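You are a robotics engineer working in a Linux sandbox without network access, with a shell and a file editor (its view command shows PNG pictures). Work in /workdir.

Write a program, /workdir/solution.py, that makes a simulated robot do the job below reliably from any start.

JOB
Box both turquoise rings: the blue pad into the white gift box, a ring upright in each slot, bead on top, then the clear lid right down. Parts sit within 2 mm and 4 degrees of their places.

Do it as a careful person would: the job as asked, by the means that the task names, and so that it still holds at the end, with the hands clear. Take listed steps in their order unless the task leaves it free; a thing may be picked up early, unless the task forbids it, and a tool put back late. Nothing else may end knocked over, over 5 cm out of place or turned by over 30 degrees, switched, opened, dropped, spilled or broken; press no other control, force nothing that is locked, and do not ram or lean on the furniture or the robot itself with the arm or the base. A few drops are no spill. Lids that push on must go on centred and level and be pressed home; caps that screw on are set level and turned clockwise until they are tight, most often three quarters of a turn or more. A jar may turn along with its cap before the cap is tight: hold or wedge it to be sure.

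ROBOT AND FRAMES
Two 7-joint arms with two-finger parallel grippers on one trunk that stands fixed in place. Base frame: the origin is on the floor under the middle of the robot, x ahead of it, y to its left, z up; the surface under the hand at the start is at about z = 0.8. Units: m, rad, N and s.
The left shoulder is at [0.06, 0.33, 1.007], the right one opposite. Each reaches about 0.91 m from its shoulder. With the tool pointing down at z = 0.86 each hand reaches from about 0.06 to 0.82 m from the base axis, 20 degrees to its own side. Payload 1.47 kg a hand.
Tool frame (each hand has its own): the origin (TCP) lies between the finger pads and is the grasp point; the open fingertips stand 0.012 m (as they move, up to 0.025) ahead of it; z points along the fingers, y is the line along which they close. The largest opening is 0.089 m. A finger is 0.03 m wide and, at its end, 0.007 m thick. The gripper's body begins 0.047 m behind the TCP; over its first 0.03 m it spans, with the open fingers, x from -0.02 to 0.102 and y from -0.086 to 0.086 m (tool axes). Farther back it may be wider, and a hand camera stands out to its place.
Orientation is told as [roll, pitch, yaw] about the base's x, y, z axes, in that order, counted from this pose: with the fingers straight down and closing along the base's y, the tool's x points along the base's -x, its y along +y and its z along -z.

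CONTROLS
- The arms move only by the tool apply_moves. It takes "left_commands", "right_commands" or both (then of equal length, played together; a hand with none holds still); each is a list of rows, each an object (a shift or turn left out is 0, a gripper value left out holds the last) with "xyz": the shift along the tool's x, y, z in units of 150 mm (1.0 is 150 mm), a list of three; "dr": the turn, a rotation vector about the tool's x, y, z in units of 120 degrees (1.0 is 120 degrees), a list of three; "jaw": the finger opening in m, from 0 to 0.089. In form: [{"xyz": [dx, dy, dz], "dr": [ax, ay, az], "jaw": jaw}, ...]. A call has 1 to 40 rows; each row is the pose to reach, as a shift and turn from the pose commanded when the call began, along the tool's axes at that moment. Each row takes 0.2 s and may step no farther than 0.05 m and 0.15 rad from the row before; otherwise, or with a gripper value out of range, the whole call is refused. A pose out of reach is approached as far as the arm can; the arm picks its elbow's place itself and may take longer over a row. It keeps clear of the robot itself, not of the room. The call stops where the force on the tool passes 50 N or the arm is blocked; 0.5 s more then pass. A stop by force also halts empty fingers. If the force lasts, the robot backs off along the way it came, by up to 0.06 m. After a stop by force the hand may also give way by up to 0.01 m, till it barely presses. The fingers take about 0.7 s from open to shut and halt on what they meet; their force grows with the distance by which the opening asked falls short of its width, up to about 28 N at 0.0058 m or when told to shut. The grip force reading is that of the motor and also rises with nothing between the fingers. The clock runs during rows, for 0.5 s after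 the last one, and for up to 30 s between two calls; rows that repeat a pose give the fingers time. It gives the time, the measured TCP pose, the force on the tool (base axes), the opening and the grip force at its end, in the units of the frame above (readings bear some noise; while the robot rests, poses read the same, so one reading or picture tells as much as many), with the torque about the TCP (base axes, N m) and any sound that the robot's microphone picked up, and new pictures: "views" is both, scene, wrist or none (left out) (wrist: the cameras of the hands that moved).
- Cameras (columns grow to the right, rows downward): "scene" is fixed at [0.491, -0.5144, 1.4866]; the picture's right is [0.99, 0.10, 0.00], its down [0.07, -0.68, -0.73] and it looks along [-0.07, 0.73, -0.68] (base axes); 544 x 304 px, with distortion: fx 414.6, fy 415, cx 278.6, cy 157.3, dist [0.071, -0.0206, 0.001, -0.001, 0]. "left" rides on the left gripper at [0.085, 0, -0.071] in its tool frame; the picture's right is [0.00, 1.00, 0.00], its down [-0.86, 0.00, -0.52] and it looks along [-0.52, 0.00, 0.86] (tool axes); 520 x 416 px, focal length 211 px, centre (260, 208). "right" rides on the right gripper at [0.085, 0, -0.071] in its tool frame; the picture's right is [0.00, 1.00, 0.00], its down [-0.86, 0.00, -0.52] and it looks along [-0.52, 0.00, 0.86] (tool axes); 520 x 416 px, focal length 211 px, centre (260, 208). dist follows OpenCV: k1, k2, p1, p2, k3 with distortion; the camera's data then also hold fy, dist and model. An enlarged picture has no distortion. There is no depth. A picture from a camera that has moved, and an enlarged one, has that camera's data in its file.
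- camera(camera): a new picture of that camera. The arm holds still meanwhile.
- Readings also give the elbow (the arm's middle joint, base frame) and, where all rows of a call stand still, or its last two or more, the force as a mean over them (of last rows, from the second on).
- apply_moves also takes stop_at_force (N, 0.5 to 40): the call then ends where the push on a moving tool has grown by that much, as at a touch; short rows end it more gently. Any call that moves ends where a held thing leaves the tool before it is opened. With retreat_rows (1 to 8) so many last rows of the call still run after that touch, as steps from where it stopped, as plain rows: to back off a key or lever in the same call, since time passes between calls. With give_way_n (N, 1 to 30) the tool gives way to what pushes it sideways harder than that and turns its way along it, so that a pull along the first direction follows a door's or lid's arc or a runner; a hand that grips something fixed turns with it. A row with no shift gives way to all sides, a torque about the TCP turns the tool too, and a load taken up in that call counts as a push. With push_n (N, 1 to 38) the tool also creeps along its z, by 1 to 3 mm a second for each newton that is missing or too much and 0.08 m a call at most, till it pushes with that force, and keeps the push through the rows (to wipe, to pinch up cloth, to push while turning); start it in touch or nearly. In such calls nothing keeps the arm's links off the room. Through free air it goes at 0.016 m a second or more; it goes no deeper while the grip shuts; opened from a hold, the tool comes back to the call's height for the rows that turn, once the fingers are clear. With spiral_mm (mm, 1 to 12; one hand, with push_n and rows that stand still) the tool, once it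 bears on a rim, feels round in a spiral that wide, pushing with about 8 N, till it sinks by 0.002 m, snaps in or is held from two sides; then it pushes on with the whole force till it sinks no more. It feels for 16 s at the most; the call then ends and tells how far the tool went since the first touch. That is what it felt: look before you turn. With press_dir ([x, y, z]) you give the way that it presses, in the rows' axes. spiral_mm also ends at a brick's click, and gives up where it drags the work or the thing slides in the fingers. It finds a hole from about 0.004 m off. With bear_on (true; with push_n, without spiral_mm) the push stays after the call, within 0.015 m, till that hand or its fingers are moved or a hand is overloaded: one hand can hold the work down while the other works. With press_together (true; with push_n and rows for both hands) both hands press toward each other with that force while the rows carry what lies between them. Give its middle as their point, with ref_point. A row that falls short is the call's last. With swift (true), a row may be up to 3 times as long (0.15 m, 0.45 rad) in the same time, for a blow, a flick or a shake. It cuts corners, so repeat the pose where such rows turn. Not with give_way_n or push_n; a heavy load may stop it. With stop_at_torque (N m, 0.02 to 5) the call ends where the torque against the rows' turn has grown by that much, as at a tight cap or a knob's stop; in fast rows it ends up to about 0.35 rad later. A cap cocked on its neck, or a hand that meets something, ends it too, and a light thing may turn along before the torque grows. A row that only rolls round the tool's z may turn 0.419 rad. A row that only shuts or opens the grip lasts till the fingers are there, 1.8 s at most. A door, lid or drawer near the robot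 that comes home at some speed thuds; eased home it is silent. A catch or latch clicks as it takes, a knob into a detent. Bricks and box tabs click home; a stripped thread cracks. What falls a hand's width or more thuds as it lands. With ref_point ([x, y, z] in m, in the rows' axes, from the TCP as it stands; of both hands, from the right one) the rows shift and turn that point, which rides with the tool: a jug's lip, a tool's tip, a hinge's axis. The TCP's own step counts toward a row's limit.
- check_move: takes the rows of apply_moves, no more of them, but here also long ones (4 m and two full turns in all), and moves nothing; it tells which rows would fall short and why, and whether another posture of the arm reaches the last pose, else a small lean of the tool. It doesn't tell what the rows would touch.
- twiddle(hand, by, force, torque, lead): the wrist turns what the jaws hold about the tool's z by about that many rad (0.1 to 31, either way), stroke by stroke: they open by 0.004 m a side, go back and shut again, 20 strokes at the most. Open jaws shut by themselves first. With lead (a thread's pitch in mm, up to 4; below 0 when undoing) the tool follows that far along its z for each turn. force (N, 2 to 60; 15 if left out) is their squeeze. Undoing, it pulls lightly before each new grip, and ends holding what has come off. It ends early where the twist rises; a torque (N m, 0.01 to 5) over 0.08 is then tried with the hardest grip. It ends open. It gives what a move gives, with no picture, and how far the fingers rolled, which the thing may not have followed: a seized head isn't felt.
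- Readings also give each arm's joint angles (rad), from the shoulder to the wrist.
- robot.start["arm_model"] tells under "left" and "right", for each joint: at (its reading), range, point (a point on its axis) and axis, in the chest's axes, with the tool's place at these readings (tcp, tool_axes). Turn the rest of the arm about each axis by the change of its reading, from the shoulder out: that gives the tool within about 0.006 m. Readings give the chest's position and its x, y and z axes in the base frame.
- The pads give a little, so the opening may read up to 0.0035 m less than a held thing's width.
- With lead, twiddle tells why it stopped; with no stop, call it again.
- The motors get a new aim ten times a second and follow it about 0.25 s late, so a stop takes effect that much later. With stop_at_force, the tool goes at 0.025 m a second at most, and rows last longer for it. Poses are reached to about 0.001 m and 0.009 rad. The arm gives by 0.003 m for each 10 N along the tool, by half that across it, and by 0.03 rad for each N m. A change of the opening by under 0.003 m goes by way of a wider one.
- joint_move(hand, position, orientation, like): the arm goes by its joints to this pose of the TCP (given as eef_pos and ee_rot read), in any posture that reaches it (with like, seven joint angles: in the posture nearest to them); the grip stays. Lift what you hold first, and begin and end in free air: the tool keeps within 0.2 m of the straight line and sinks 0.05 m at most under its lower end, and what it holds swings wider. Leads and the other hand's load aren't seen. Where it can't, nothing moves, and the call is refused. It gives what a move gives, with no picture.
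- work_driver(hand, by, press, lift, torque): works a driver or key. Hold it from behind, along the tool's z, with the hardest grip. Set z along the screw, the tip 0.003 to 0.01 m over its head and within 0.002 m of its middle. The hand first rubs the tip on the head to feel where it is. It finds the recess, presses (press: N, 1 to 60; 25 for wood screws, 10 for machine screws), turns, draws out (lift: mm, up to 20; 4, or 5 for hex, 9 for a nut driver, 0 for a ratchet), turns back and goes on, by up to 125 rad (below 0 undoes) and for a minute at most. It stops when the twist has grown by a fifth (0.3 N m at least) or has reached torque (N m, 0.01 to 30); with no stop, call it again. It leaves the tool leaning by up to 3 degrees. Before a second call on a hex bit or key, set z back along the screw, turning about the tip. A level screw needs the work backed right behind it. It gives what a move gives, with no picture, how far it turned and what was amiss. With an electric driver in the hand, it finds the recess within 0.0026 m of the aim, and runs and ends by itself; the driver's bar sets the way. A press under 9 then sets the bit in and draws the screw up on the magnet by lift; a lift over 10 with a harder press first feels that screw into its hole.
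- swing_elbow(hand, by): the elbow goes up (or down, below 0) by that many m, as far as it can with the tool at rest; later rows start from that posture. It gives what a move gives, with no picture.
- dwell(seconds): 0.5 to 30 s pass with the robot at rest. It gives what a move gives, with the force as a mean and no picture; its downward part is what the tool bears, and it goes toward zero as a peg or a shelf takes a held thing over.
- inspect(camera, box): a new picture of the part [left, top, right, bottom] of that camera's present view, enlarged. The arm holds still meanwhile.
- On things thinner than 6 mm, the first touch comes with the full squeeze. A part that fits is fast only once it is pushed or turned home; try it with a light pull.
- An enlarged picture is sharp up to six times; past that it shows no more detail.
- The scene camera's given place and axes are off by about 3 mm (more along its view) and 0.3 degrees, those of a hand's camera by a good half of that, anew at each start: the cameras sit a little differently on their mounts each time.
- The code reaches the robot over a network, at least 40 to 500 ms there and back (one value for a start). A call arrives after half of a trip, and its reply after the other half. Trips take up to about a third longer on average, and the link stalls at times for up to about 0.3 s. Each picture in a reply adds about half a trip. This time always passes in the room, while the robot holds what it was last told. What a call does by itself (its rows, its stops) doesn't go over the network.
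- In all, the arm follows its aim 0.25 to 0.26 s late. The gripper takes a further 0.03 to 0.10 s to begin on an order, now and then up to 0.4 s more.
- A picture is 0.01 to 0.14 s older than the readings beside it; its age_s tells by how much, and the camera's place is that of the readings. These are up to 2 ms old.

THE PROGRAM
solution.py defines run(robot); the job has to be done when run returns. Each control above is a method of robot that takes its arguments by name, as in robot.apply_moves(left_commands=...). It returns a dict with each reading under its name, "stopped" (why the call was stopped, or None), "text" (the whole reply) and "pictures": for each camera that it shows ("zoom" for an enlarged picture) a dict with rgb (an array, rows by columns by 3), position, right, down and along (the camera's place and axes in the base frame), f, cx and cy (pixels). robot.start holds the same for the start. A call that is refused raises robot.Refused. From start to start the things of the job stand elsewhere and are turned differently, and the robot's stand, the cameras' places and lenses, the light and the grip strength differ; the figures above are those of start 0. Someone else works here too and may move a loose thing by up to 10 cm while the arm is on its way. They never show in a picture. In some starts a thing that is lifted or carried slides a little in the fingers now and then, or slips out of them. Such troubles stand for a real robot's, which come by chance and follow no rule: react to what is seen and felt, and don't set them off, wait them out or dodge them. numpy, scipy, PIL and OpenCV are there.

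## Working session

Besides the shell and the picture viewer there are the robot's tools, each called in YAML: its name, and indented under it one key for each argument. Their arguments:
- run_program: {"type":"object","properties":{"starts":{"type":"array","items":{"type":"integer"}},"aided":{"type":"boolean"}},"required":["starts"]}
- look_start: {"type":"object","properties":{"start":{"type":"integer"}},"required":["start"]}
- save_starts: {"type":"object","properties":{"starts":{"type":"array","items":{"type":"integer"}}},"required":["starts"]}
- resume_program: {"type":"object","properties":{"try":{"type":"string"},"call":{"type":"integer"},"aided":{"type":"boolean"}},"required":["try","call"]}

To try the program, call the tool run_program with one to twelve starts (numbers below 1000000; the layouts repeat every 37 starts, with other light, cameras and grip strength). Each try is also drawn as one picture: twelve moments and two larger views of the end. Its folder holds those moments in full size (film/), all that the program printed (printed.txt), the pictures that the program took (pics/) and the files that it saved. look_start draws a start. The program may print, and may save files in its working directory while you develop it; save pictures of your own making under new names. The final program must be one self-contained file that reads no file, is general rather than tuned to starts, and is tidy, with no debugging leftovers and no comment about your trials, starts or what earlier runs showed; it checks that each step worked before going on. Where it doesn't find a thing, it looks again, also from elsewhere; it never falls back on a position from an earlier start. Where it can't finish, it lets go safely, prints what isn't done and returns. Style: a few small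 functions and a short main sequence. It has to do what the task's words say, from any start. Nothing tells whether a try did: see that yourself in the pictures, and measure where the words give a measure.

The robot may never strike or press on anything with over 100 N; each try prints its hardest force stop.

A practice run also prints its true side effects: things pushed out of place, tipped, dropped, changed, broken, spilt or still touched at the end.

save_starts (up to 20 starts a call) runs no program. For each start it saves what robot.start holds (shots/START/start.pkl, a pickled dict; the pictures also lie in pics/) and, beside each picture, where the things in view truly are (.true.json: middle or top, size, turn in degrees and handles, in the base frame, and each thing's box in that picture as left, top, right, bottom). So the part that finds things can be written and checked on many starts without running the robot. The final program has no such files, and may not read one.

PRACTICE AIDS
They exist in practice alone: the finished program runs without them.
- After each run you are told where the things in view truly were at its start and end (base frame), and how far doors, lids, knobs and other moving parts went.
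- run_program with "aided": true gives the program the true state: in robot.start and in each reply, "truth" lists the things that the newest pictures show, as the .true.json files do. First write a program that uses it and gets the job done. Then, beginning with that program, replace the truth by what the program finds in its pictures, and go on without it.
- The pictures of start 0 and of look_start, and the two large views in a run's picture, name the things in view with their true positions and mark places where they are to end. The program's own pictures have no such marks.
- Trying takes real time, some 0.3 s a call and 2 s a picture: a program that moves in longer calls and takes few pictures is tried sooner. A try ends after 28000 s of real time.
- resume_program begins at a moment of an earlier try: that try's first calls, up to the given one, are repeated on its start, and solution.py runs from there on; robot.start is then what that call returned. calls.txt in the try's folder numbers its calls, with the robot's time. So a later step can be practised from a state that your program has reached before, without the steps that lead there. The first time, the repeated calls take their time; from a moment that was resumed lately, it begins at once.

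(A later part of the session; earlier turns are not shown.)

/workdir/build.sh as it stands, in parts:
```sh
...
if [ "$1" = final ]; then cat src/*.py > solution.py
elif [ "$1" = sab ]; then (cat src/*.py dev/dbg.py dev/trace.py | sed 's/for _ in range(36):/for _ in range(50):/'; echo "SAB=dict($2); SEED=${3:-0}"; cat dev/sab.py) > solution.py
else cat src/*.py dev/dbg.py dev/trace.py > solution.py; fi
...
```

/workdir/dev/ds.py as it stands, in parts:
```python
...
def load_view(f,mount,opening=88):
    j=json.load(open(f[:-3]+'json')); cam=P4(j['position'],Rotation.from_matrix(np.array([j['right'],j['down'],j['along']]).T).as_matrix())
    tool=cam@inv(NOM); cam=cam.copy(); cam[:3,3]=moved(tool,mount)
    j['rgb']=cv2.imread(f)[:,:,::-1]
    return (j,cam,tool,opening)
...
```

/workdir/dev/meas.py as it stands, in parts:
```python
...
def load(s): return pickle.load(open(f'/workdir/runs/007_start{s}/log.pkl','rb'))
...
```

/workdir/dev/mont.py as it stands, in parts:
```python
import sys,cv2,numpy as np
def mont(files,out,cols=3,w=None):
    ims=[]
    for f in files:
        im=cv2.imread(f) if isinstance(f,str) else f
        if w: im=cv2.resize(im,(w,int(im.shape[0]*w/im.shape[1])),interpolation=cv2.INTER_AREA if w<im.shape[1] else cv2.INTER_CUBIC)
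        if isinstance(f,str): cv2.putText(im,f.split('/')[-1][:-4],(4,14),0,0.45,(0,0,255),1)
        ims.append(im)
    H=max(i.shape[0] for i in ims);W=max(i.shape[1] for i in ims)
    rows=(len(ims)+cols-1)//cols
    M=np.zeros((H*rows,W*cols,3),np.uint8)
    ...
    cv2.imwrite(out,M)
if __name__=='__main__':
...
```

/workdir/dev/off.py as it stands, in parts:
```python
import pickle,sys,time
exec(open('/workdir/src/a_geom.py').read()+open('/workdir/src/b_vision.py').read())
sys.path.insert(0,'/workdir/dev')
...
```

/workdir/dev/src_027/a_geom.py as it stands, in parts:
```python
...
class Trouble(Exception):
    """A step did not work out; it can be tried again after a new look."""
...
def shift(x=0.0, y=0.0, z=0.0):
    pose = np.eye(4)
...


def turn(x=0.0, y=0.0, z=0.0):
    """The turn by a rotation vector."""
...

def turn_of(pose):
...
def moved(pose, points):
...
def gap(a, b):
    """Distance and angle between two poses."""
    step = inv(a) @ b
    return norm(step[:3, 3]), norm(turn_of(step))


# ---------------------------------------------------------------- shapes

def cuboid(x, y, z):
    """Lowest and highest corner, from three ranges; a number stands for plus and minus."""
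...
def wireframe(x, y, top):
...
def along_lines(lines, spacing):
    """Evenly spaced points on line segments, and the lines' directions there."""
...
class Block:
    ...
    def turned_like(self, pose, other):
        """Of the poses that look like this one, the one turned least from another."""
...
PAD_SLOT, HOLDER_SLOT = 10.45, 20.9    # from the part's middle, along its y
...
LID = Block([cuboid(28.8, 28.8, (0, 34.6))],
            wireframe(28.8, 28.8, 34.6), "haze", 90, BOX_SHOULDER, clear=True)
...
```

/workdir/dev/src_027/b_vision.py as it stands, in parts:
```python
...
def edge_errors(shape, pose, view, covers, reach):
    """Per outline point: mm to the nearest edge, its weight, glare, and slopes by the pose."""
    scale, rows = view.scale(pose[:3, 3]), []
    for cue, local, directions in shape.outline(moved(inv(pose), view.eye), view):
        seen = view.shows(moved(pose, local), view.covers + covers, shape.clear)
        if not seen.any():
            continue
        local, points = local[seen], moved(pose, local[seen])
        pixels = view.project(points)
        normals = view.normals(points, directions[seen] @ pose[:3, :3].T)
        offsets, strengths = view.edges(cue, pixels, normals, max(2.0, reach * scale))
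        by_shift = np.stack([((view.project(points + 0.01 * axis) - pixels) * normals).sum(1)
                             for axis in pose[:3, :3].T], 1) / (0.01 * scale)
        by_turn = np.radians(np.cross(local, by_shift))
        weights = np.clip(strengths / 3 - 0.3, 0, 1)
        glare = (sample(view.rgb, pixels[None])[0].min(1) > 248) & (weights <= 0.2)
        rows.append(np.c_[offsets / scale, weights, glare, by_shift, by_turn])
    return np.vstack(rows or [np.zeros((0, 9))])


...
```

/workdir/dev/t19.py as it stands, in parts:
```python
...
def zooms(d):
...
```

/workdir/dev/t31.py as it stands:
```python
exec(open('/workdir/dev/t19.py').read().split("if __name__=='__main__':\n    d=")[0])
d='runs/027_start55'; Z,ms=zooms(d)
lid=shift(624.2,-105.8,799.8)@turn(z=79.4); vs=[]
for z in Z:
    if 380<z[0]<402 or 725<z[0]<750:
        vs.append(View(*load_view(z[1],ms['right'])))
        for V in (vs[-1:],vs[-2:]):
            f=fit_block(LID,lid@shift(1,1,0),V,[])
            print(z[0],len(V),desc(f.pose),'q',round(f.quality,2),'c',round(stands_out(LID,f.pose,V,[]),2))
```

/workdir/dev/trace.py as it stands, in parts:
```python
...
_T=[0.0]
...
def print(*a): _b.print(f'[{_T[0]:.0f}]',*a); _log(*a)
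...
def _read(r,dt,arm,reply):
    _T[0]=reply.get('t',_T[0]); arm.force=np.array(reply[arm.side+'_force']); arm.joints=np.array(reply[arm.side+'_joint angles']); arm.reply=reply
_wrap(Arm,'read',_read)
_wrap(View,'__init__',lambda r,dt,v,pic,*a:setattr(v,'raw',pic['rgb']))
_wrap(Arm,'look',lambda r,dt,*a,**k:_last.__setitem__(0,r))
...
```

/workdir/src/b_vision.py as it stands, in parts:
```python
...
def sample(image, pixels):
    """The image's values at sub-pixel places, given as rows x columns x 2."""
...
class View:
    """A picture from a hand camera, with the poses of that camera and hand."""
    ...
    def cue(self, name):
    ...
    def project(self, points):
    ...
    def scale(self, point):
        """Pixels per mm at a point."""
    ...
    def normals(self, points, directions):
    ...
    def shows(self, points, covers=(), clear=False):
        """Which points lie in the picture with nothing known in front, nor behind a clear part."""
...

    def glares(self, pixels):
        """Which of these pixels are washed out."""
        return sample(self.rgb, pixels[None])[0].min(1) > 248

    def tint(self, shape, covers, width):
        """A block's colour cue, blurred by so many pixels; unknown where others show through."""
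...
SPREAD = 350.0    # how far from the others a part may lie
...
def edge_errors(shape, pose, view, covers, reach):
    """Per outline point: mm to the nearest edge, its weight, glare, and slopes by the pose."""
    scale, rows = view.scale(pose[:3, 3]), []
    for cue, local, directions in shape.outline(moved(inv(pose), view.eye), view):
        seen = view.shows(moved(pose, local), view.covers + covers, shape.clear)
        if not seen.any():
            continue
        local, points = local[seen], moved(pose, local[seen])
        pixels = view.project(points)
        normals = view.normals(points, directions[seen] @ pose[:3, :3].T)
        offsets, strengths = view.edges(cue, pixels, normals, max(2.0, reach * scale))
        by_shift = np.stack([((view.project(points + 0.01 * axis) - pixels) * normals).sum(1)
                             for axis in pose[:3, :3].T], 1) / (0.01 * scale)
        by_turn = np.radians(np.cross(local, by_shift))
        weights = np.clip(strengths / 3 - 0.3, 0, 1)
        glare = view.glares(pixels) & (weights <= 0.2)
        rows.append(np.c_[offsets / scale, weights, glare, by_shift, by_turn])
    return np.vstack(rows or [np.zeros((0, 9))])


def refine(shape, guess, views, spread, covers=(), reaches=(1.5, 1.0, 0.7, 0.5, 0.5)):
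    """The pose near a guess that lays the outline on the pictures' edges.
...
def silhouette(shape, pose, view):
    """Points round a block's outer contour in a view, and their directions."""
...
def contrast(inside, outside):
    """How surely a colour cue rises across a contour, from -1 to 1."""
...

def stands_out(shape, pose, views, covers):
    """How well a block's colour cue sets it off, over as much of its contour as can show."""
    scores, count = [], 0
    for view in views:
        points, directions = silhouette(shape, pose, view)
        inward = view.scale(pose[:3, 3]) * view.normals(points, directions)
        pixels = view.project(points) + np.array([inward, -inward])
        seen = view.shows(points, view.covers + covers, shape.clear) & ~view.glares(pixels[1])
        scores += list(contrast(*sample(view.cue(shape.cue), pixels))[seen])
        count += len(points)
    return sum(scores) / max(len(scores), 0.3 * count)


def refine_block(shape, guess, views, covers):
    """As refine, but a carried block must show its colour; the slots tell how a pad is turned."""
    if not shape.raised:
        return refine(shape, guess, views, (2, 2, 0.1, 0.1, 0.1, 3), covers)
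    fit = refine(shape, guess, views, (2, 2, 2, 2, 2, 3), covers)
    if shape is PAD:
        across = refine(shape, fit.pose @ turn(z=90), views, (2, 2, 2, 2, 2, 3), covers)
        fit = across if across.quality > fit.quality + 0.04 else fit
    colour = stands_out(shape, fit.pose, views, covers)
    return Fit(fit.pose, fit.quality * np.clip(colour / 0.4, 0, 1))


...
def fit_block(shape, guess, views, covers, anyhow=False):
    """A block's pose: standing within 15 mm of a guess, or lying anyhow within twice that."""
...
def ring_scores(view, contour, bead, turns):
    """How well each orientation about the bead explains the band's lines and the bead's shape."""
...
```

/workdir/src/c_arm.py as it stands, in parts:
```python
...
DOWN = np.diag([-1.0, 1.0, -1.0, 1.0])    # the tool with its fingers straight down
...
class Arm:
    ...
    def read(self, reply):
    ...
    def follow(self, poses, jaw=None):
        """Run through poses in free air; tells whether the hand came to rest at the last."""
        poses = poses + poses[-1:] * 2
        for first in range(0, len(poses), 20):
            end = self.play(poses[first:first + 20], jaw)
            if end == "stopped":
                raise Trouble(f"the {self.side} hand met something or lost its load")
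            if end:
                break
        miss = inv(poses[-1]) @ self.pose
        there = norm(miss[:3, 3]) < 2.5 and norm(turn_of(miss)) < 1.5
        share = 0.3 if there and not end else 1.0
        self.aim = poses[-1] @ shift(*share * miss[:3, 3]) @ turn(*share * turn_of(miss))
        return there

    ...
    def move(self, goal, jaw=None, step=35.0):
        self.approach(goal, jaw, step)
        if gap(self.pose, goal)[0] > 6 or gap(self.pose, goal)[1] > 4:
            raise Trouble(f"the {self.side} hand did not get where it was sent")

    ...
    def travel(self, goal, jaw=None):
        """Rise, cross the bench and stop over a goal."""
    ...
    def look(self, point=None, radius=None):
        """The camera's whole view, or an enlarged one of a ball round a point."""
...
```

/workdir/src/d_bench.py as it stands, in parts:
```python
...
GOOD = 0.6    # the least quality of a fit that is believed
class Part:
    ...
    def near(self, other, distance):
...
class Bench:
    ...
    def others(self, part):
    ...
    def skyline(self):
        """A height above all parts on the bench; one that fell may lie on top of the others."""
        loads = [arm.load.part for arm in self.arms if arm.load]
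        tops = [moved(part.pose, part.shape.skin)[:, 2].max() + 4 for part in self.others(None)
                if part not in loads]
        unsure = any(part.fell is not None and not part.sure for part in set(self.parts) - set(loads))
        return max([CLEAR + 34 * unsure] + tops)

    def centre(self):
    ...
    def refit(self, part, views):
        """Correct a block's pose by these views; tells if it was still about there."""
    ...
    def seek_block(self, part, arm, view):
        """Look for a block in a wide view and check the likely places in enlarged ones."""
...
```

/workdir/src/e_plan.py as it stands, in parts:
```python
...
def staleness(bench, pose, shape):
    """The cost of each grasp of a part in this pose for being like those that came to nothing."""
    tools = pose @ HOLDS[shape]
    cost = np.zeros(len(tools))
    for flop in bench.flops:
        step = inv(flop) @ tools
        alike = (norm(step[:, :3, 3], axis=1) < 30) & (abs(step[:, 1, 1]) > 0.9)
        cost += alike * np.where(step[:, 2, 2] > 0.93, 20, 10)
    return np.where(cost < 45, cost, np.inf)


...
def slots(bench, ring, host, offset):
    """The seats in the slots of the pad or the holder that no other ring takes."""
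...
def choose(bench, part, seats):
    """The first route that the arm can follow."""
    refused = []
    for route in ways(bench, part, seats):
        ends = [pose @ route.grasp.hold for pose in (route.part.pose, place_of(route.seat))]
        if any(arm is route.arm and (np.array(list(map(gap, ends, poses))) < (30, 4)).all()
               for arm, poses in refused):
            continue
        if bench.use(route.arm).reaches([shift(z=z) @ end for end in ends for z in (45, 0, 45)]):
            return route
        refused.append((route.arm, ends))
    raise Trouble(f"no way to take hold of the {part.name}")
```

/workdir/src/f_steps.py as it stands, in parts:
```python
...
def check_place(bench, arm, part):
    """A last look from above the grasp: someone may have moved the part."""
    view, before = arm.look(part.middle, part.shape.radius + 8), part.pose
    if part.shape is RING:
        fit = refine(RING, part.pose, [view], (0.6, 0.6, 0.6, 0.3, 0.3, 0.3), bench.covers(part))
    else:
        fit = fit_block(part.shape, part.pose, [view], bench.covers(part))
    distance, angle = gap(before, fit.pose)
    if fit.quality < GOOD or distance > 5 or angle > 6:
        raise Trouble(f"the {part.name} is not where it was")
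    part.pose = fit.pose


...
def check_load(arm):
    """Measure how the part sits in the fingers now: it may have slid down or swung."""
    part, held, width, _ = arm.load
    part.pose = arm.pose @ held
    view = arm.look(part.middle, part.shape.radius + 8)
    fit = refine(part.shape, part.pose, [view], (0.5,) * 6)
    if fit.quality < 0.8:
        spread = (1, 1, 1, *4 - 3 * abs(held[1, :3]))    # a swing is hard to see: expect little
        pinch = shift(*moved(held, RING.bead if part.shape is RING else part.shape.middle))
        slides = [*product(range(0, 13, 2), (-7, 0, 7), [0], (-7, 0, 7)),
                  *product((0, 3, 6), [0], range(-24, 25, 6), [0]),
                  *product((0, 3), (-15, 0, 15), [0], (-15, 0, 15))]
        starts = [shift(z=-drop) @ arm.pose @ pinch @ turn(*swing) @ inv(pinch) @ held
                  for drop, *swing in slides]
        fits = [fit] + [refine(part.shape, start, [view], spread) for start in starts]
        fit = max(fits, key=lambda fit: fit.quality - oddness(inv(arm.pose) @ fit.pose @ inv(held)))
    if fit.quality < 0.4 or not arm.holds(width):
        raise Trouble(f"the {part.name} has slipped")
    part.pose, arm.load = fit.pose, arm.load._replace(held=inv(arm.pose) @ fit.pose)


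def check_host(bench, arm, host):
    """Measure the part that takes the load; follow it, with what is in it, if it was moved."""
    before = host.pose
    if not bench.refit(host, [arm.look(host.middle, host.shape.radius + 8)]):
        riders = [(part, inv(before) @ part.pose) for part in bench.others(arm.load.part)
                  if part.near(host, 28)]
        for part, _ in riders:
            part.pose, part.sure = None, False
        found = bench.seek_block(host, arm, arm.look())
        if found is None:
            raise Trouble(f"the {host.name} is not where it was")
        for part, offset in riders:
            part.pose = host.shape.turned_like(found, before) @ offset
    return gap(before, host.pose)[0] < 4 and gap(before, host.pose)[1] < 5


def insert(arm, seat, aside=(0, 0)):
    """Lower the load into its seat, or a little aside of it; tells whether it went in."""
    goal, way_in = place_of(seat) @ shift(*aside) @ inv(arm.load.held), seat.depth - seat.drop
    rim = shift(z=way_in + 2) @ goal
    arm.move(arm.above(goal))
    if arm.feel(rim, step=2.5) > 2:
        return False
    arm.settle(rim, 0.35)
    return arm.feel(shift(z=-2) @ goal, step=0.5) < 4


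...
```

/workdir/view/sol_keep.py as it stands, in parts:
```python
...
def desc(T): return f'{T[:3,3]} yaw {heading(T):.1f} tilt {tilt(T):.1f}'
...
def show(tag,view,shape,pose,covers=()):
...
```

View /workdir/view/a.png

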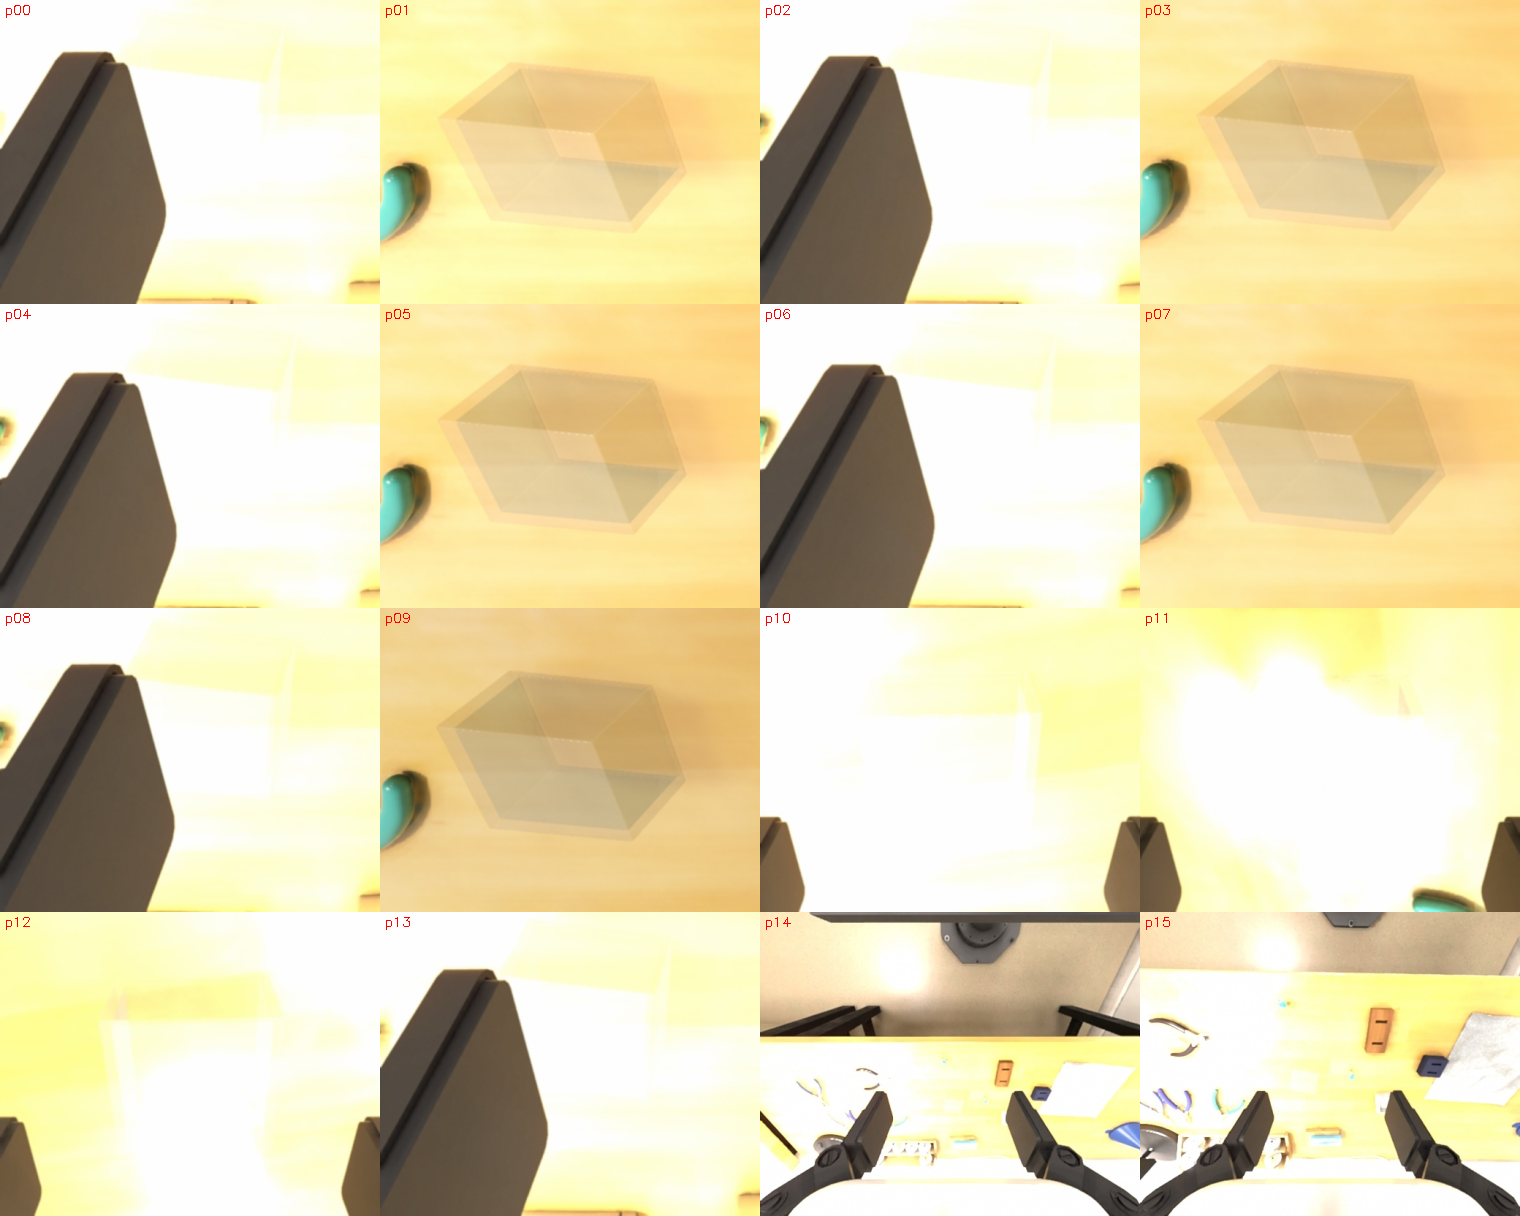

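```bash
cd /workdir && python3 - <<'E'
import glob,cv2,numpy as np,os
out=[]
for d in sorted(glob.glob('shots/*'))+[r for r in sorted(glob.glob('runs/02[1-8]*')) if int(r.split('start')[1])>36]:
    v=[]
    for s in('left','right'):
        im=cv2.imread(f'{d}/pics/000_{s}.png')
        t=im[170:290]
        v.append(((t.min(2)>245).mean(),(t.max(2)>250).mean()))
    out.append((max(v[0][0],v[1][0]),d.split('/')[1],np.round(v,2).tolist()))
seen=set()
for o in sorted(out,reverse=True)[:22]: print(o[1],o[2])
print(len(out))
E
cat > dev/t38.py <<'E'
exec(open('/workdir/dev/t19.py').read().split("if __name__=='__main__':\n    d=")[0])
d='runs/028_start55'; Z,ms=zooms(d)
lid=shift(683,-223.8,801)@turn(z=80.8)
for z in Z:
    if round(z[0]) in(1183,1499,2764):
        v=View(*load_view(z[1],ms['right'])); f=refine(LID,lid,[v],(2,2,2,2,2,3))
        P,D=silhouette(LID,f.pose,v); n=v.scale(lid[:3,3])*v.normals(P,D); px=v.project(P)+np.array([n,-n])
        a=sample(v.rgb,px); print(z[0]); print(np.c_[a[0],a[1]][::6].round())
E
python3 dev/t38.py
```

```text
028_start55 [[0.0, 0.0], [0.4, 0.91]]
027_start55 [[0.0, 0.0], [0.4, 0.91]]
021_start55 [[0.0, 0.0], [0.4, 0.91]]
027_start42 [[0.03, 0.23], [0.03, 0.52]]
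021_start42 [[0.03, 0.23], [0.03, 0.52]]
021_start68 [[0.03, 0.26], [0.0, 0.0]]
22 [[0.03, 0.14], [0.01, 0.15]]
30 [[0.03, 0.25], [0.01, 0.01]]
19 [[0.02, 0.24], [0.0, 0.01]]
021_start62 [[0.02, 0.31], [0.0, 0.01]]
9 [[0.02, 0.24], [0.0, 0.0]]
26 [[0.01, 0.03], [0.02, 0.51]]
021_start44 [[0.02, 0.21], [0.01, 0.02]]
21 [[0.02, 0.17], [0.01, 0.05]]
11 [[0.02, 0.13], [0.0, 0.0]]
28 [[0.02, 0.04], [0.01, 0.06]]
028_start74 [[0.02, 0.23], [0.01, 0.12]]
027_start74 [[0.02, 0.23], [0.01, 0.12]]
026_start74 [[0.02, 0.23], [0.01, 0.12]]
31 [[0.02, 0.1], [0.0, 0.0]]
8 [[0.02, 0.1], [0.01, 0.11]]
33 [[0.02, 0.21], [0.01, 0.19]]
60
1183.4
[[249. 215. 151. 255. 238. 161.]
 [254. 228. 161. 255. 250. 177.]
 [254. 232. 167. 255. 247. 167.]
 [255. 235. 173. 255. 247. 171.]
 [254. 235. 171. 254. 253. 178.]
 [255. 238. 173. 255. 253. 175.]
 [255. 227. 154. 254. 242. 148.]
 [255. 228. 151. 255. 251. 170.]
 [253. 213. 145. 255. 236. 158.]
 [250. 206. 136. 255. 227. 146.]
 [246. 202. 127. 255. 220. 139.]
 [244. 196. 120. 255. 207. 128.]
 [249. 205. 135. 255. 215. 142.]]
1498.9
[[237. 203. 141. 255. 225. 152.]
 [250. 215. 151. 255. 235. 166.]
 [253. 219. 157. 255. 232. 157.]
 [254. 223. 164. 255. 234. 162.]
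 [254. 224. 162. 255. 239. 169.]
 [255. 225. 163. 255. 239. 166.]
 [254. 215. 145. 255. 228. 139.]
 [251. 216. 142. 255. 237. 160.]
 [241. 202. 138. 255. 223. 149.]
 [236. 194. 128. 255. 213. 136.]
 [232. 190. 120. 251. 206. 131.]
 [231. 186. 113. 246. 196. 121.]
 [235. 192. 126. 248. 202. 133.]]
2764.5
[[222. 190. 133. 250. 211. 142.]
 [236. 202. 141. 255. 223. 155.]
 [239. 206. 148. 255. 218. 147.]
 [243. 211. 155. 255. 222. 153.]
 [242. 211. 152. 255. 226. 158.]
 [243. 211. 152. 255. 225. 154.]
 [240. 202. 136. 255. 214. 131.]
 [235. 201. 132. 255. 222. 147.]
 [228. 190. 129. 250. 211. 138.]
 [221. 181. 119. 245. 201. 127.]
 [219. 179. 112. 237. 194. 122.]
 [216. 173. 106. 230. 183. 113.]
 [220. 181. 118. 234. 190. 125.]]
```

```bash
cd /workdir && python3 - <<'E'
p='src/b_vision.py'; s=open(p).read()
old=s[s.index("def stands_out("):s.index("def refine_block(")]
new='''def stands_out(shape, pose, views, covers):
    """How well a block's colour cue sets it off, over as much of its contour as can show."""
    scores, count = [], 0
    for view in views:
        points, directions = silhouette(shape, pose, view)
        inward = view.scale(pose[:3, 3]) * view.normals(points, directions)
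        pixels = view.project(points) + np.array([inward, -inward])
        score = contrast(*sample(view.cue(shape.cue), pixels))
        if shape.clear:    # its faint tint cannot show where the picture is overexposed
            score = np.where(sample(view.rgb, pixels)[1].max(1) > 250, score.clip(0.4), score)
        scores += list(score[view.shows(points, view.covers + covers, shape.clear)])
        count += len(points)
    return sum(scores) / max(len(scores), 0.3 * count)


'''
s=s.replace(old,new)
s=s.replace("""        glare = view.glares(pixels) & (weights <= 0.2)
""","""        glare = (sample(view.rgb, pixels[None])[0].min(1) > 248) & (weights <= 0.2)
""")
s=s.replace("""    def glares(self, pixels):
        \"\"\"Which of these pixels are washed out.\"\"\"
        return sample(self.rgb, pixels[None])[0].min(1) > 248

""","")
open(p,'w').write(s)
E
python3 dev/t31.py; cat > dev/t39.py <<'E'
exec(open('/workdir/dev/t19.py').read().split("if __name__=='__main__':\n    d=")[0])
d='runs/028_start55'; Z,ms=zooms(d)
lid=shift(684,-224,800.5)@turn(z=80.8); vs=[]
for z in Z:
    if round(z[0]) in(1162,1183,1499,2538,2544,2552):
        vs.append(View(*load_view(z[1],ms['right'])))
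        for V in (vs[-1:],vs[-2:])[:1+(z[0]>2540)]:
            f=fit_block(LID,lid@shift(3,3,0),V,[])
            print(z[0],len(V),desc(f.pose),'q',round(f.quality,2),'c',round(stands_out(LID,f.pose,V,[]),2))
E
python3 dev/t39.py; cd runs/028_start55; python3 ../../dev/mont.py ../../view/a.png 3 500 ov352* ov400* ov484* ov485* ov487* ov488*
```

```text
385.6 1 [ 624.46 -106.25  799.71] yaw 79.4 tilt 0.2 q 0.77 c 0.52
385.6 1 [ 624.46 -106.25  799.71] yaw 79.4 tilt 0.2 q 0.77 c 0.52
391.6 1 [ 624.08 -106.06  799.68] yaw 79.4 tilt 0.2 q 0.73 c 0.41
391.6 2 [ 624.22 -106.15  799.76] yaw 79.6 tilt 0.3 q 0.72 c 0.47
398.9 1 [ 624.07 -105.73  799.74] yaw 79.7 tilt 1.4 q 0.75 c 0.42
398.9 2 [ 624.26 -105.88  800.36] yaw 79.6 tilt 1.3 q 0.64 c 0.42
727.6 1 [ 624.39 -106.28  799.96] yaw 79.4 tilt 0.2 q 0.82 c 0.53
727.6 2 [ 624.53 -105.99  799.85] yaw 79.7 tilt 0.2 q 0.74 c 0.47
733.5 1 [ 623.92 -106.2   799.76] yaw 79.1 tilt 0.3 q 0.62 c 0.42
733.5 2 [ 624.17 -106.34  800.06] yaw 79.5 tilt 0.4 q 0.69 c 0.47
740.8 1 [ 624.06 -105.49  799.74] yaw 79.7 tilt 1.2 q 0.7 c 0.42
740.8 2 [ 624.13 -105.92  800.47] yaw 79.7 tilt 0.9 q 0.62 c 0.42
748.5 1 [ 624.66 -106.01  800.22] yaw 79.5 tilt 0.2 q 0.97 c 0.57
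748.5 2 [ 624.62 -105.6   799.82] yaw 79.7 tilt 0.4 q 0.87 c 0.49
1162.1 1 [ 688.49 -225.75  799.77] yaw 81.4 tilt 0.9 q 0.68 c 0.44
1183.4 1 [ 682.44 -223.06  801.33] yaw 80.7 tilt 0.2 q 1.0 c 0.4
1498.9 1 [ 684.75 -218.26  800.33] yaw 81.4 tilt 0.7 q 0.57 c 0.44
2538.4 1 [ 695.98 -230.23  811.72] yaw 80.6 tilt 0.4 q 0.4 c 0.46
2544.3 1 [ 665.09 -210.82  812.33] yaw 90.0 tilt 0.7 q 0.26 c 0.42
2544.3 2 [ 666.6  -211.32  812.17] yaw 90.7 tilt 0.1 q 0.16 c 0.4
2551.7 1 [ 667.2  -222.2   799.48] yaw 81.1 tilt 0.4 q 0.48 c 0.48
2551.7 2 [ 667.29 -222.31  799.62] yaw 81.1 tilt 0.3 q 0.34 c 0.44
```

View /workdir/view/a.png

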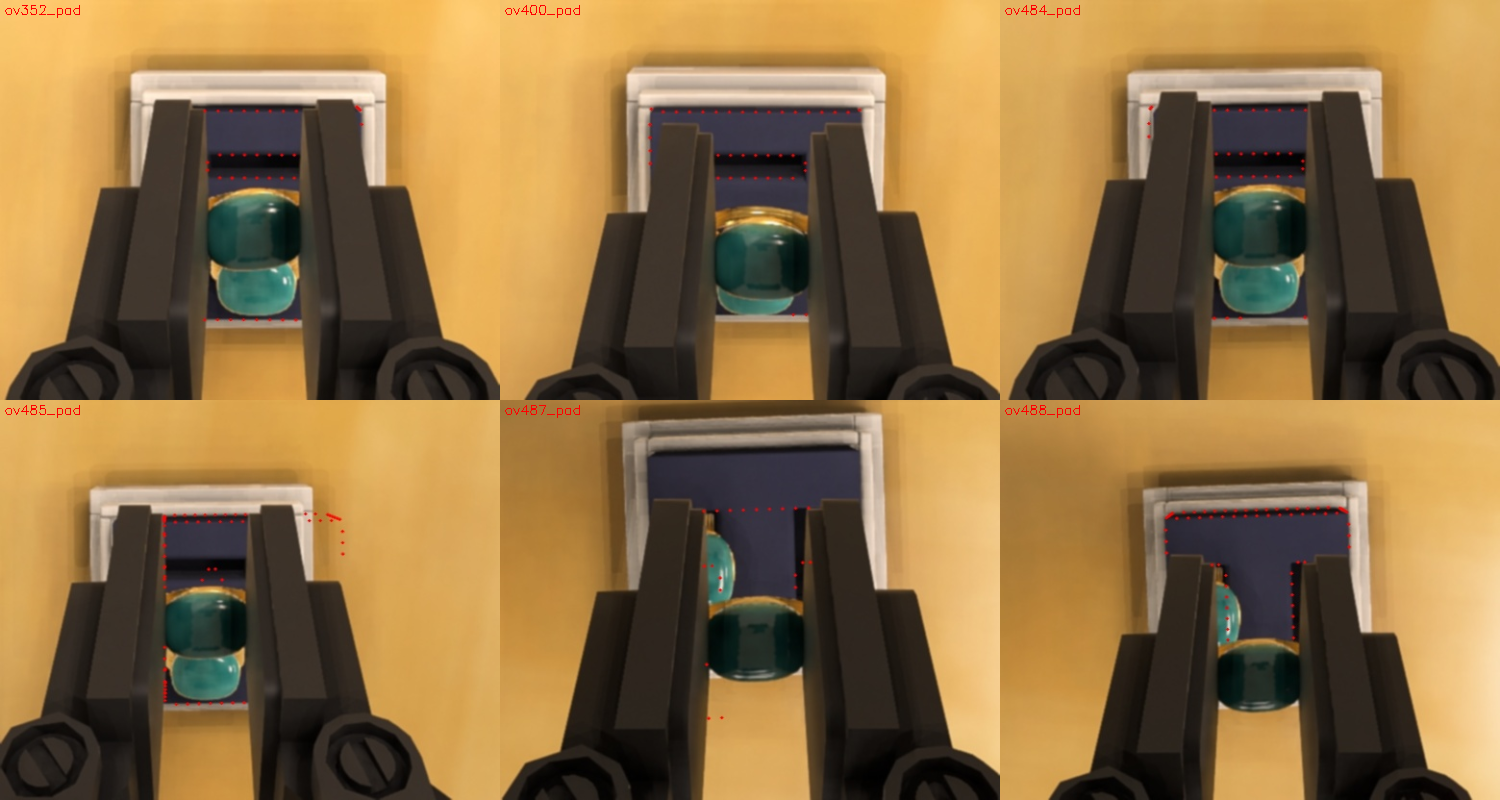

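```bash
cd /workdir && python3 - <<'E'
p='src/f_steps.py'; s=open(p).read()
old=s[s.index("def check_host("):s.index("def insert(")]
new='''def check_host(bench, arm, host):
    """Whether the part that takes the load is still there; else follow it, with what is in it."""
    before = host.pose
    if bench.refit(host, [arm.look(host.middle, host.shape.radius + 8)]) and alike(before, host.pose):
        return True
    host.pose = before
    riders = [(part, inv(before) @ part.pose) for part in bench.others(arm.load.part)
              if part.near(host, 28)]
    arm.travel(shift(z=40) @ arm.aim @ shift(x=-40))    # from here the fingers hide less
    for part, _ in riders:
        part.pose, part.sure = None, False
    found = bench.seek_block(host, arm, arm.look())
    if found is None:
        raise Trouble(f"the {host.name} is not where it was")
    for part, offset in riders:
        part.pose = host.shape.turned_like(found, before) @ offset
    return alike(before, host.pose)


'''
s=s.replace(old,new)
s=s.replace('''    view, before = arm.look(part.middle, part.shape.radius + 8), part.pose
''','''    view = arm.look(part.middle, part.shape.radius + 8)
''')
s=s.replace('''    distance, angle = gap(before, fit.pose)
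    if fit.quality < GOOD or distance > 5 or angle > 6:
''','''    if fit.quality < GOOD or not alike(part.pose, fit.pose):
''')
open(p,'w').write(s)
p='src/a_geom.py'; s=open(p).read()
s=s.replace('''    return norm(step[:3, 3]), norm(turn_of(step))
''','''    return norm(step[:3, 3]), norm(turn_of(step))


def alike(a, b, distance=5.0, angle=6.0):
    return all(np.less(gap(a, b), (distance, angle)))
''')
open(p,'w').write(s)
p='src/b_vision.py'; s=open(p).read()
s=s.replace("max(len(scores), 0.3 * count)","max(len(scores), (0.3 if shape.clear else 0.15) * count)")
open(p,'w').write(s)
p='src/c_arm.py'; s=open(p).read()
s=s.replace("if gap(self.pose, goal)[0] > 6 or gap(self.pose, goal)[1] > 4:","if not alike(self.pose, goal, 6, 4):")
s=s.replace("""        there = norm(miss[:3, 3]) < 2.5 and norm(turn_of(miss)) < 1.5
""","""        there = alike(poses[-1], self.pose, 2.5, 1.5)
""")
open(p,'w').write(s)
p='src/e_plan.py'; s=open(p).read()
s=s.replace("""        if any(arm is route.arm and (np.array(list(map(gap, ends, poses))) < (30, 4)).all()
""","""        if any(arm is route.arm and all(alike(*pair, 30, 4) for pair in zip(ends, poses))
""")
s=s.replace("""        alike = (norm(step[:, :3, 3], axis=1) < 30) & (abs(step[:, 1, 1]) > 0.9)
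        cost += alike *""","""        similar = (norm(step[:, :3, 3], axis=1) < 30) & (abs(step[:, 1, 1]) > 0.9)
        cost += similar *""")
open(p,'w').write(s)
p='dev/trace.py'; s=open(p).read()
s=s.replace("arm.reply=reply\n","arm.reply=reply\n    if _T[0]>2300: raise RuntimeError('too long')\n")
open(p,'w').write(s)
E
grep -n "alike" src/*.py; awk -F'[][]' '$2>305 && $2<400' runs/028_start74/trace.txt | cut -c1-150; cd runs/028_start74; ls ov* | sed -n 28,45p
```

```text
src/a_geom.py:68:def alike(a, b, distance=5.0, angle=6.0):
src/a_geom.py:151:        alike = [pose @ turn(z=yaw) for yaw in range(0, 360, self.period)]
src/a_geom.py:152:        return min(alike, key=lambda pose: gap(pose, other)[1])
src/b_vision.py:402:            alike = (turns[:, :, 2] @ guess[:3, 2] > 0.98) & (abs(turns[:, :, 0] @ guess[:3, 0]) > 0.97)
src/b_vision.py:403:            scores = np.where(alike, -np.inf, scores)
src/c_arm.py:111:        there = alike(poses[-1], self.pose, 2.5, 1.5)
src/c_arm.py:129:        if not alike(self.pose, goal, 6, 4):
src/e_plan.py:243:        if any(arm is route.arm and all(alike(*pair, 30, 4) for pair in zip(ends, poses))
src/f_steps.py:17:    if fit.quality < GOOD or not alike(part.pose, fit.pose):
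src/f_steps.py:76:    if bench.refit(host, [arm.look(host.middle, host.shape.radius + 8)]) and alike(before, host.pose):
src/f_steps.py:89:    return alike(before, host.pose)
[312] ROUTE lid right to box cost 4.2 w 58 gc 0.0 open 66 ['(tw110 ln8 st583)', '(tw149 ln8 st583)'] 0.1s
[320]   fit lid [648.47 -21.68 800.03] yaw 7.1 tilt 0.3 q 0.94 1 c0.65 0.1s ov33
[325]    feel [-1.04  0.77  0.79] F [-0.6 -0.1 -0.1] 
[327]    feel [-0.24  1.07  0.19] F [-0.1  0.2  0.8] 
[333]    settle [-0.24  0.67 -0.11] 0.28
[335]  took lid 58.2
[342]   in hand [ 0.  0. -0.] [-0. -0. -0.] q 0.09 open 53.400000000000006
[342] Trouble: the lid has slipped
[355]   fit lid [349.13 124.51 811.86] yaw 0.0 tilt 1.2 q 0.52 1 c0.55 0.7s ov35
[355]   fit lid [ 521.35 -256.03  800.67] yaw 38.2 tilt 0.1 q 0.29 1 c0.27 1.3s ov36
[355]   fit lid [347.62 -89.38 812.  ] yaw 12.6 tilt 0.6 q 0.43 1 c0.47 1.2s ov37
[355]   fit lid [349.3   11.83 812.52] yaw 0.1 tilt 0.0 q 0.34 1 c0.41 0.9s ov38
[355]   fit lid [601.11 269.65 800.75] yaw -2.7 tilt 0.6 q 0.48 1 c0.49 1.1s ov39
[355]   fit lid [803.16 -27.25 800.42] yaw 93.0 tilt 0.5 q 0.39 1 c0.33 1.4s ov40
[355]   fit lid [604.3   83.28 812.23] yaw 67.2 tilt 1.2 q 0.58 1 c0.68 1.0s ov41
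[383]   fit lid [601.    79.74 815.7 ] yaw 65.5 tilt 4.8 q 0.7 2 c0.76 2.8s ov42
[392]   fit lid [600.25  80.27 814.96] yaw 65.9 tilt 6.5 q 0.66 2 c0.73 3.3s ov43
[392] NOT SEATED lid [-4.57  2.43  3.57] [ 0.22 -4.82 -1.75]
[392] ROUTE lid left to None cost 201.2 w 58 gc 0.0 open 66 ['(tw90 ln4 st530)', '(tw96 ln0 st521)'] 3.8s
ov028_ring.jpg
ov029_pad.jpg
ov030_ring.jpg
ov031_ring.jpg
ov032_lid.jpg
ov033_lid.jpg
ov034_held.jpg
ov035_lid.jpg
ov036_lid.jpg
ov037_lid.jpg
ov038_lid.jpg
ov039_lid.jpg
ov040_lid.jpg
ov041_lid.jpg
ov042_lid.jpg
ov043_lid.jpg
ov044_lid.jpg
ov045_held.jpg
```

```bash
cd /workdir && python3 - <<'E'
p='src/a_geom.py'; s=open(p).read()
s=s.replace("""        alike = [pose @ turn(z=yaw) for yaw in range(0, 360, self.period)]
        return min(alike, key""","""        twins = [pose @ turn(z=yaw) for yaw in range(0, 360, self.period)]
        return min(twins, key""")
open(p,'w').write(s)
p='src/b_vision.py'; s=open(p).read()
s=s.replace("""            alike = (turns[:, :, 2] @ guess[:3, 2] > 0.98) & (abs(turns[:, :, 0] @ guess[:3, 0]) > 0.97)
            scores = np.where(alike, -np.inf, scores)
""","""            along_x, _, along_z = (turns * guess[:3, :3]).sum(1).T
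            scores = np.where((along_z > 0.98) & (abs(along_x) > 0.97), -np.inf, scores)
""")
open(p,'w').write(s)
E
awk 'length>100 {print FILENAME":"FNR": "$0}' src/*.py; sed -n 1,12p src/d_bench.py; grep -n "SPREAD =" src/*.py; sed -n 100,114p src/b_vision.py
```

```text
src/a_geom.py:146:         self.rims = along_lines(wireframe(*self.half, self.height), self.radius / 4)[0] - self.middle
src/b_vision.py:234:             turns = Rotation.from_rotvec(steps[:, 3:] / 30).as_matrix() @ np.tile(turns[kept], (8, 1, 1))
src/b_vision.py:397:         scores = sum(ring_scores(view, contour, bead, turns) for view, contour in zip(views, contours))
src/c_arm.py:66:         poses = [ahead @ turn(y=-lean) @ turn(z=self.sign * twist) @ DOWN for lean in range(0, 36, 5)]
src/c_arm.py:97:         end = "stopped" if reply["stopped"] else "short" if "out of reach" in reply["text"] else None
src/d_bench.py:54:         unsure = any(part.fell is not None and not part.sure for part in set(self.parts) - set(loads))
src/d_bench.py:169:         return [spot for spot in found if norm(spot - self.centre()) < SPREAD and 320 < spot[0] < 830
src/e_plan.py:125:             queue += [(costs[k] + grasps[k].cost, False, a, s, k) for k in np.flatnonzero(costs < np.inf)]
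src/e_plan.py:158:     return [seat._replace(cost=seat.cost + 20) for seat in slots(bench, part, bench.holder, HOLDER_SLOT)
src/e_plan.py:183:     spots = np.array(list(product(np.arange(-60, 91, 15) + min(x, 580), np.arange(-120, 121, 15) + y)))
src/f_steps.py:76:     if bench.refit(host, [arm.look(host.middle, host.shape.radius + 8)]) and alike(before, host.pose):


# ---------------------------------------------------------------- where things are

VANTAGES = [(510, 110, 25), (620, 110, 20), (560, 20, 120), (570, 100, 200)]    # x, |y|, twist
GOOD = 0.6    # the least quality of a fit that is believed


class Part:
    def __init__(self, name, shape):
        self.name, self.shape = name, shape
        self.pose = None       # None while it is lost
src/b_vision.py:108:SPREAD = 350.0    # how far from the others a part may lie
        best = np.argmax(peaks * np.exp(-(steps[1:-1] / reach) ** 2), 1)
        before, at, after, peak = (a[np.arange(len(best)), best]
                                   for a in (before, at, after, peaks))
        fine = 0.25 * (before - after) / np.minimum(before - 2 * at + after, -1e-6)
        return steps[1:-1][best] + np.clip(fine, -0.5, 0.5), peak


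Fit = namedtuple("Fit", "pose quality")    # quality: the share of the outline that lies on edges
SPREAD = 350.0    # how far from the others a part may lie


def best(fits):
    return max(fits, key=lambda fit: fit.quality, default=Fit(None, 0.0))
```

```bash
cd /workdir && python3 - <<'E'
def sub(p,a,b):
    s=open(p).read(); assert a in s,(p,a); open(p,'w').write(s.replace(a,b))
sub('src/a_geom.py',"""        self.rims = along_lines(wireframe(*self.half, self.height), self.radius / 4)[0] - self.middle
""","""        rims, _ = along_lines(wireframe(*self.half, self.height), self.radius / 4)
        self.rims = rims - self.middle
""")
sub('src/b_vision.py',"""            turns = Rotation.from_rotvec(steps[:, 3:] / 30).as_matrix() @ np.tile(turns[kept], (8, 1, 1))
""","""            swings = Rotation.from_rotvec(steps[:, 3:] / 30).as_matrix()
            turns = swings @ np.tile(turns[kept], (8, 1, 1))
""")
sub('src/b_vision.py',"""sum(ring_scores(view, contour, bead, turns) for view, contour in zip(views, contours))""","""sum(ring_scores(*seen, bead, turns) for seen in zip(views, contours))""")
sub('src/b_vision.py',"""        best = np.argmax(peaks * np.exp(-(steps[1:-1] / reach) ** 2), 1)
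        before, at, after, peak = (a[np.arange(len(best)), best]
                                   for a in (before, at, after, peaks))
""","""        top = np.argmax(peaks * np.exp(-(steps[1:-1] / reach) ** 2), 1)
        before, at, after, peak = (a[np.arange(len(top)), top] for a in (before, at, after, peaks))
""")
sub('src/b_vision.py',"steps[1:-1][best] +","steps[1:-1][top] +")
sub('src/c_arm.py',"""        poses = [ahead @ turn(y=-lean) @ turn(z=self.sign * twist) @ DOWN for lean in range(0, 36, 5)]
""","""        poses = [ahead @ turn(y=-lean) @ turn(z=self.sign * twist) @ DOWN
                 for lean in range(0, 36, 5)]
""")
sub('src/c_arm.py',"""        end = "stopped" if reply["stopped"] else "short" if "out of reach" in reply["text"] else None
""","""        short = "out of reach" in reply["text"]
        end = "stopped" if reply["stopped"] else "short" if short else None
""")
sub('src/d_bench.py',"""        tops = [moved(part.pose, part.shape.skin)[:, 2].max() + 4 for part in self.others(None)
                if part not in loads]
        unsure = any(part.fell is not None and not part.sure for part in set(self.parts) - set(loads))
""","""        loose = [part for part in self.parts if part not in loads]
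        tops = [moved(part.pose, part.shape.skin)[:, 2].max() + 4 for part in loose
                if part.pose is not None]
        unsure = any(part.fell is not None and not part.sure for part in loose)
""")
sub('src/d_bench.py',"""        return [spot for spot in found if norm(spot - self.centre()) < SPREAD and 320 < spot[0] < 830
""","""        return [spot for spot in found
                if norm(spot - self.centre()) < SPREAD and 320 < spot[0] < 830
""")
sub('src/e_plan.py',"""            queue += [(costs[k] + grasps[k].cost, False, a, s, k) for k in np.flatnonzero(costs < np.inf)]
""","""            queue += [(costs[k] + grasps[k].cost, False, a, s, k)
                      for k in np.flatnonzero(costs < np.inf)]
""")
sub('src/e_plan.py',"""    return [seat._replace(cost=seat.cost + 20) for seat in slots(bench, part, bench.holder, HOLDER_SLOT)
""","""    return [seat._replace(cost=seat.cost + 20)
            for seat in slots(bench, part, bench.holder, HOLDER_SLOT)
""")
sub('src/e_plan.py',"""    spots = np.array(list(product(np.arange(-60, 91, 15) + min(x, 580), np.arange(-120, 121, 15) + y)))
""","""    spots = np.array(list(product(range(-60, 91, 15), range(-120, 121, 15)))) + (min(x, 580), y)
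""")
sub('src/f_steps.py',"""    before = host.pose
    if bench.refit(host, [arm.look(host.middle, host.shape.radius + 8)]) and alike(before, host.pose):
""","""    before, view = host.pose, arm.look(host.middle, host.shape.radius + 8)
    if bench.refit(host, [view]) and alike(before, host.pose):
""")
E
awk 'length>100 {print FILENAME":"FNR": "$0}' src/*.py; ./build.sh; python3 -m pyflakes solution.py 2>/dev/null | head
```

```text
1658 solution.py
```

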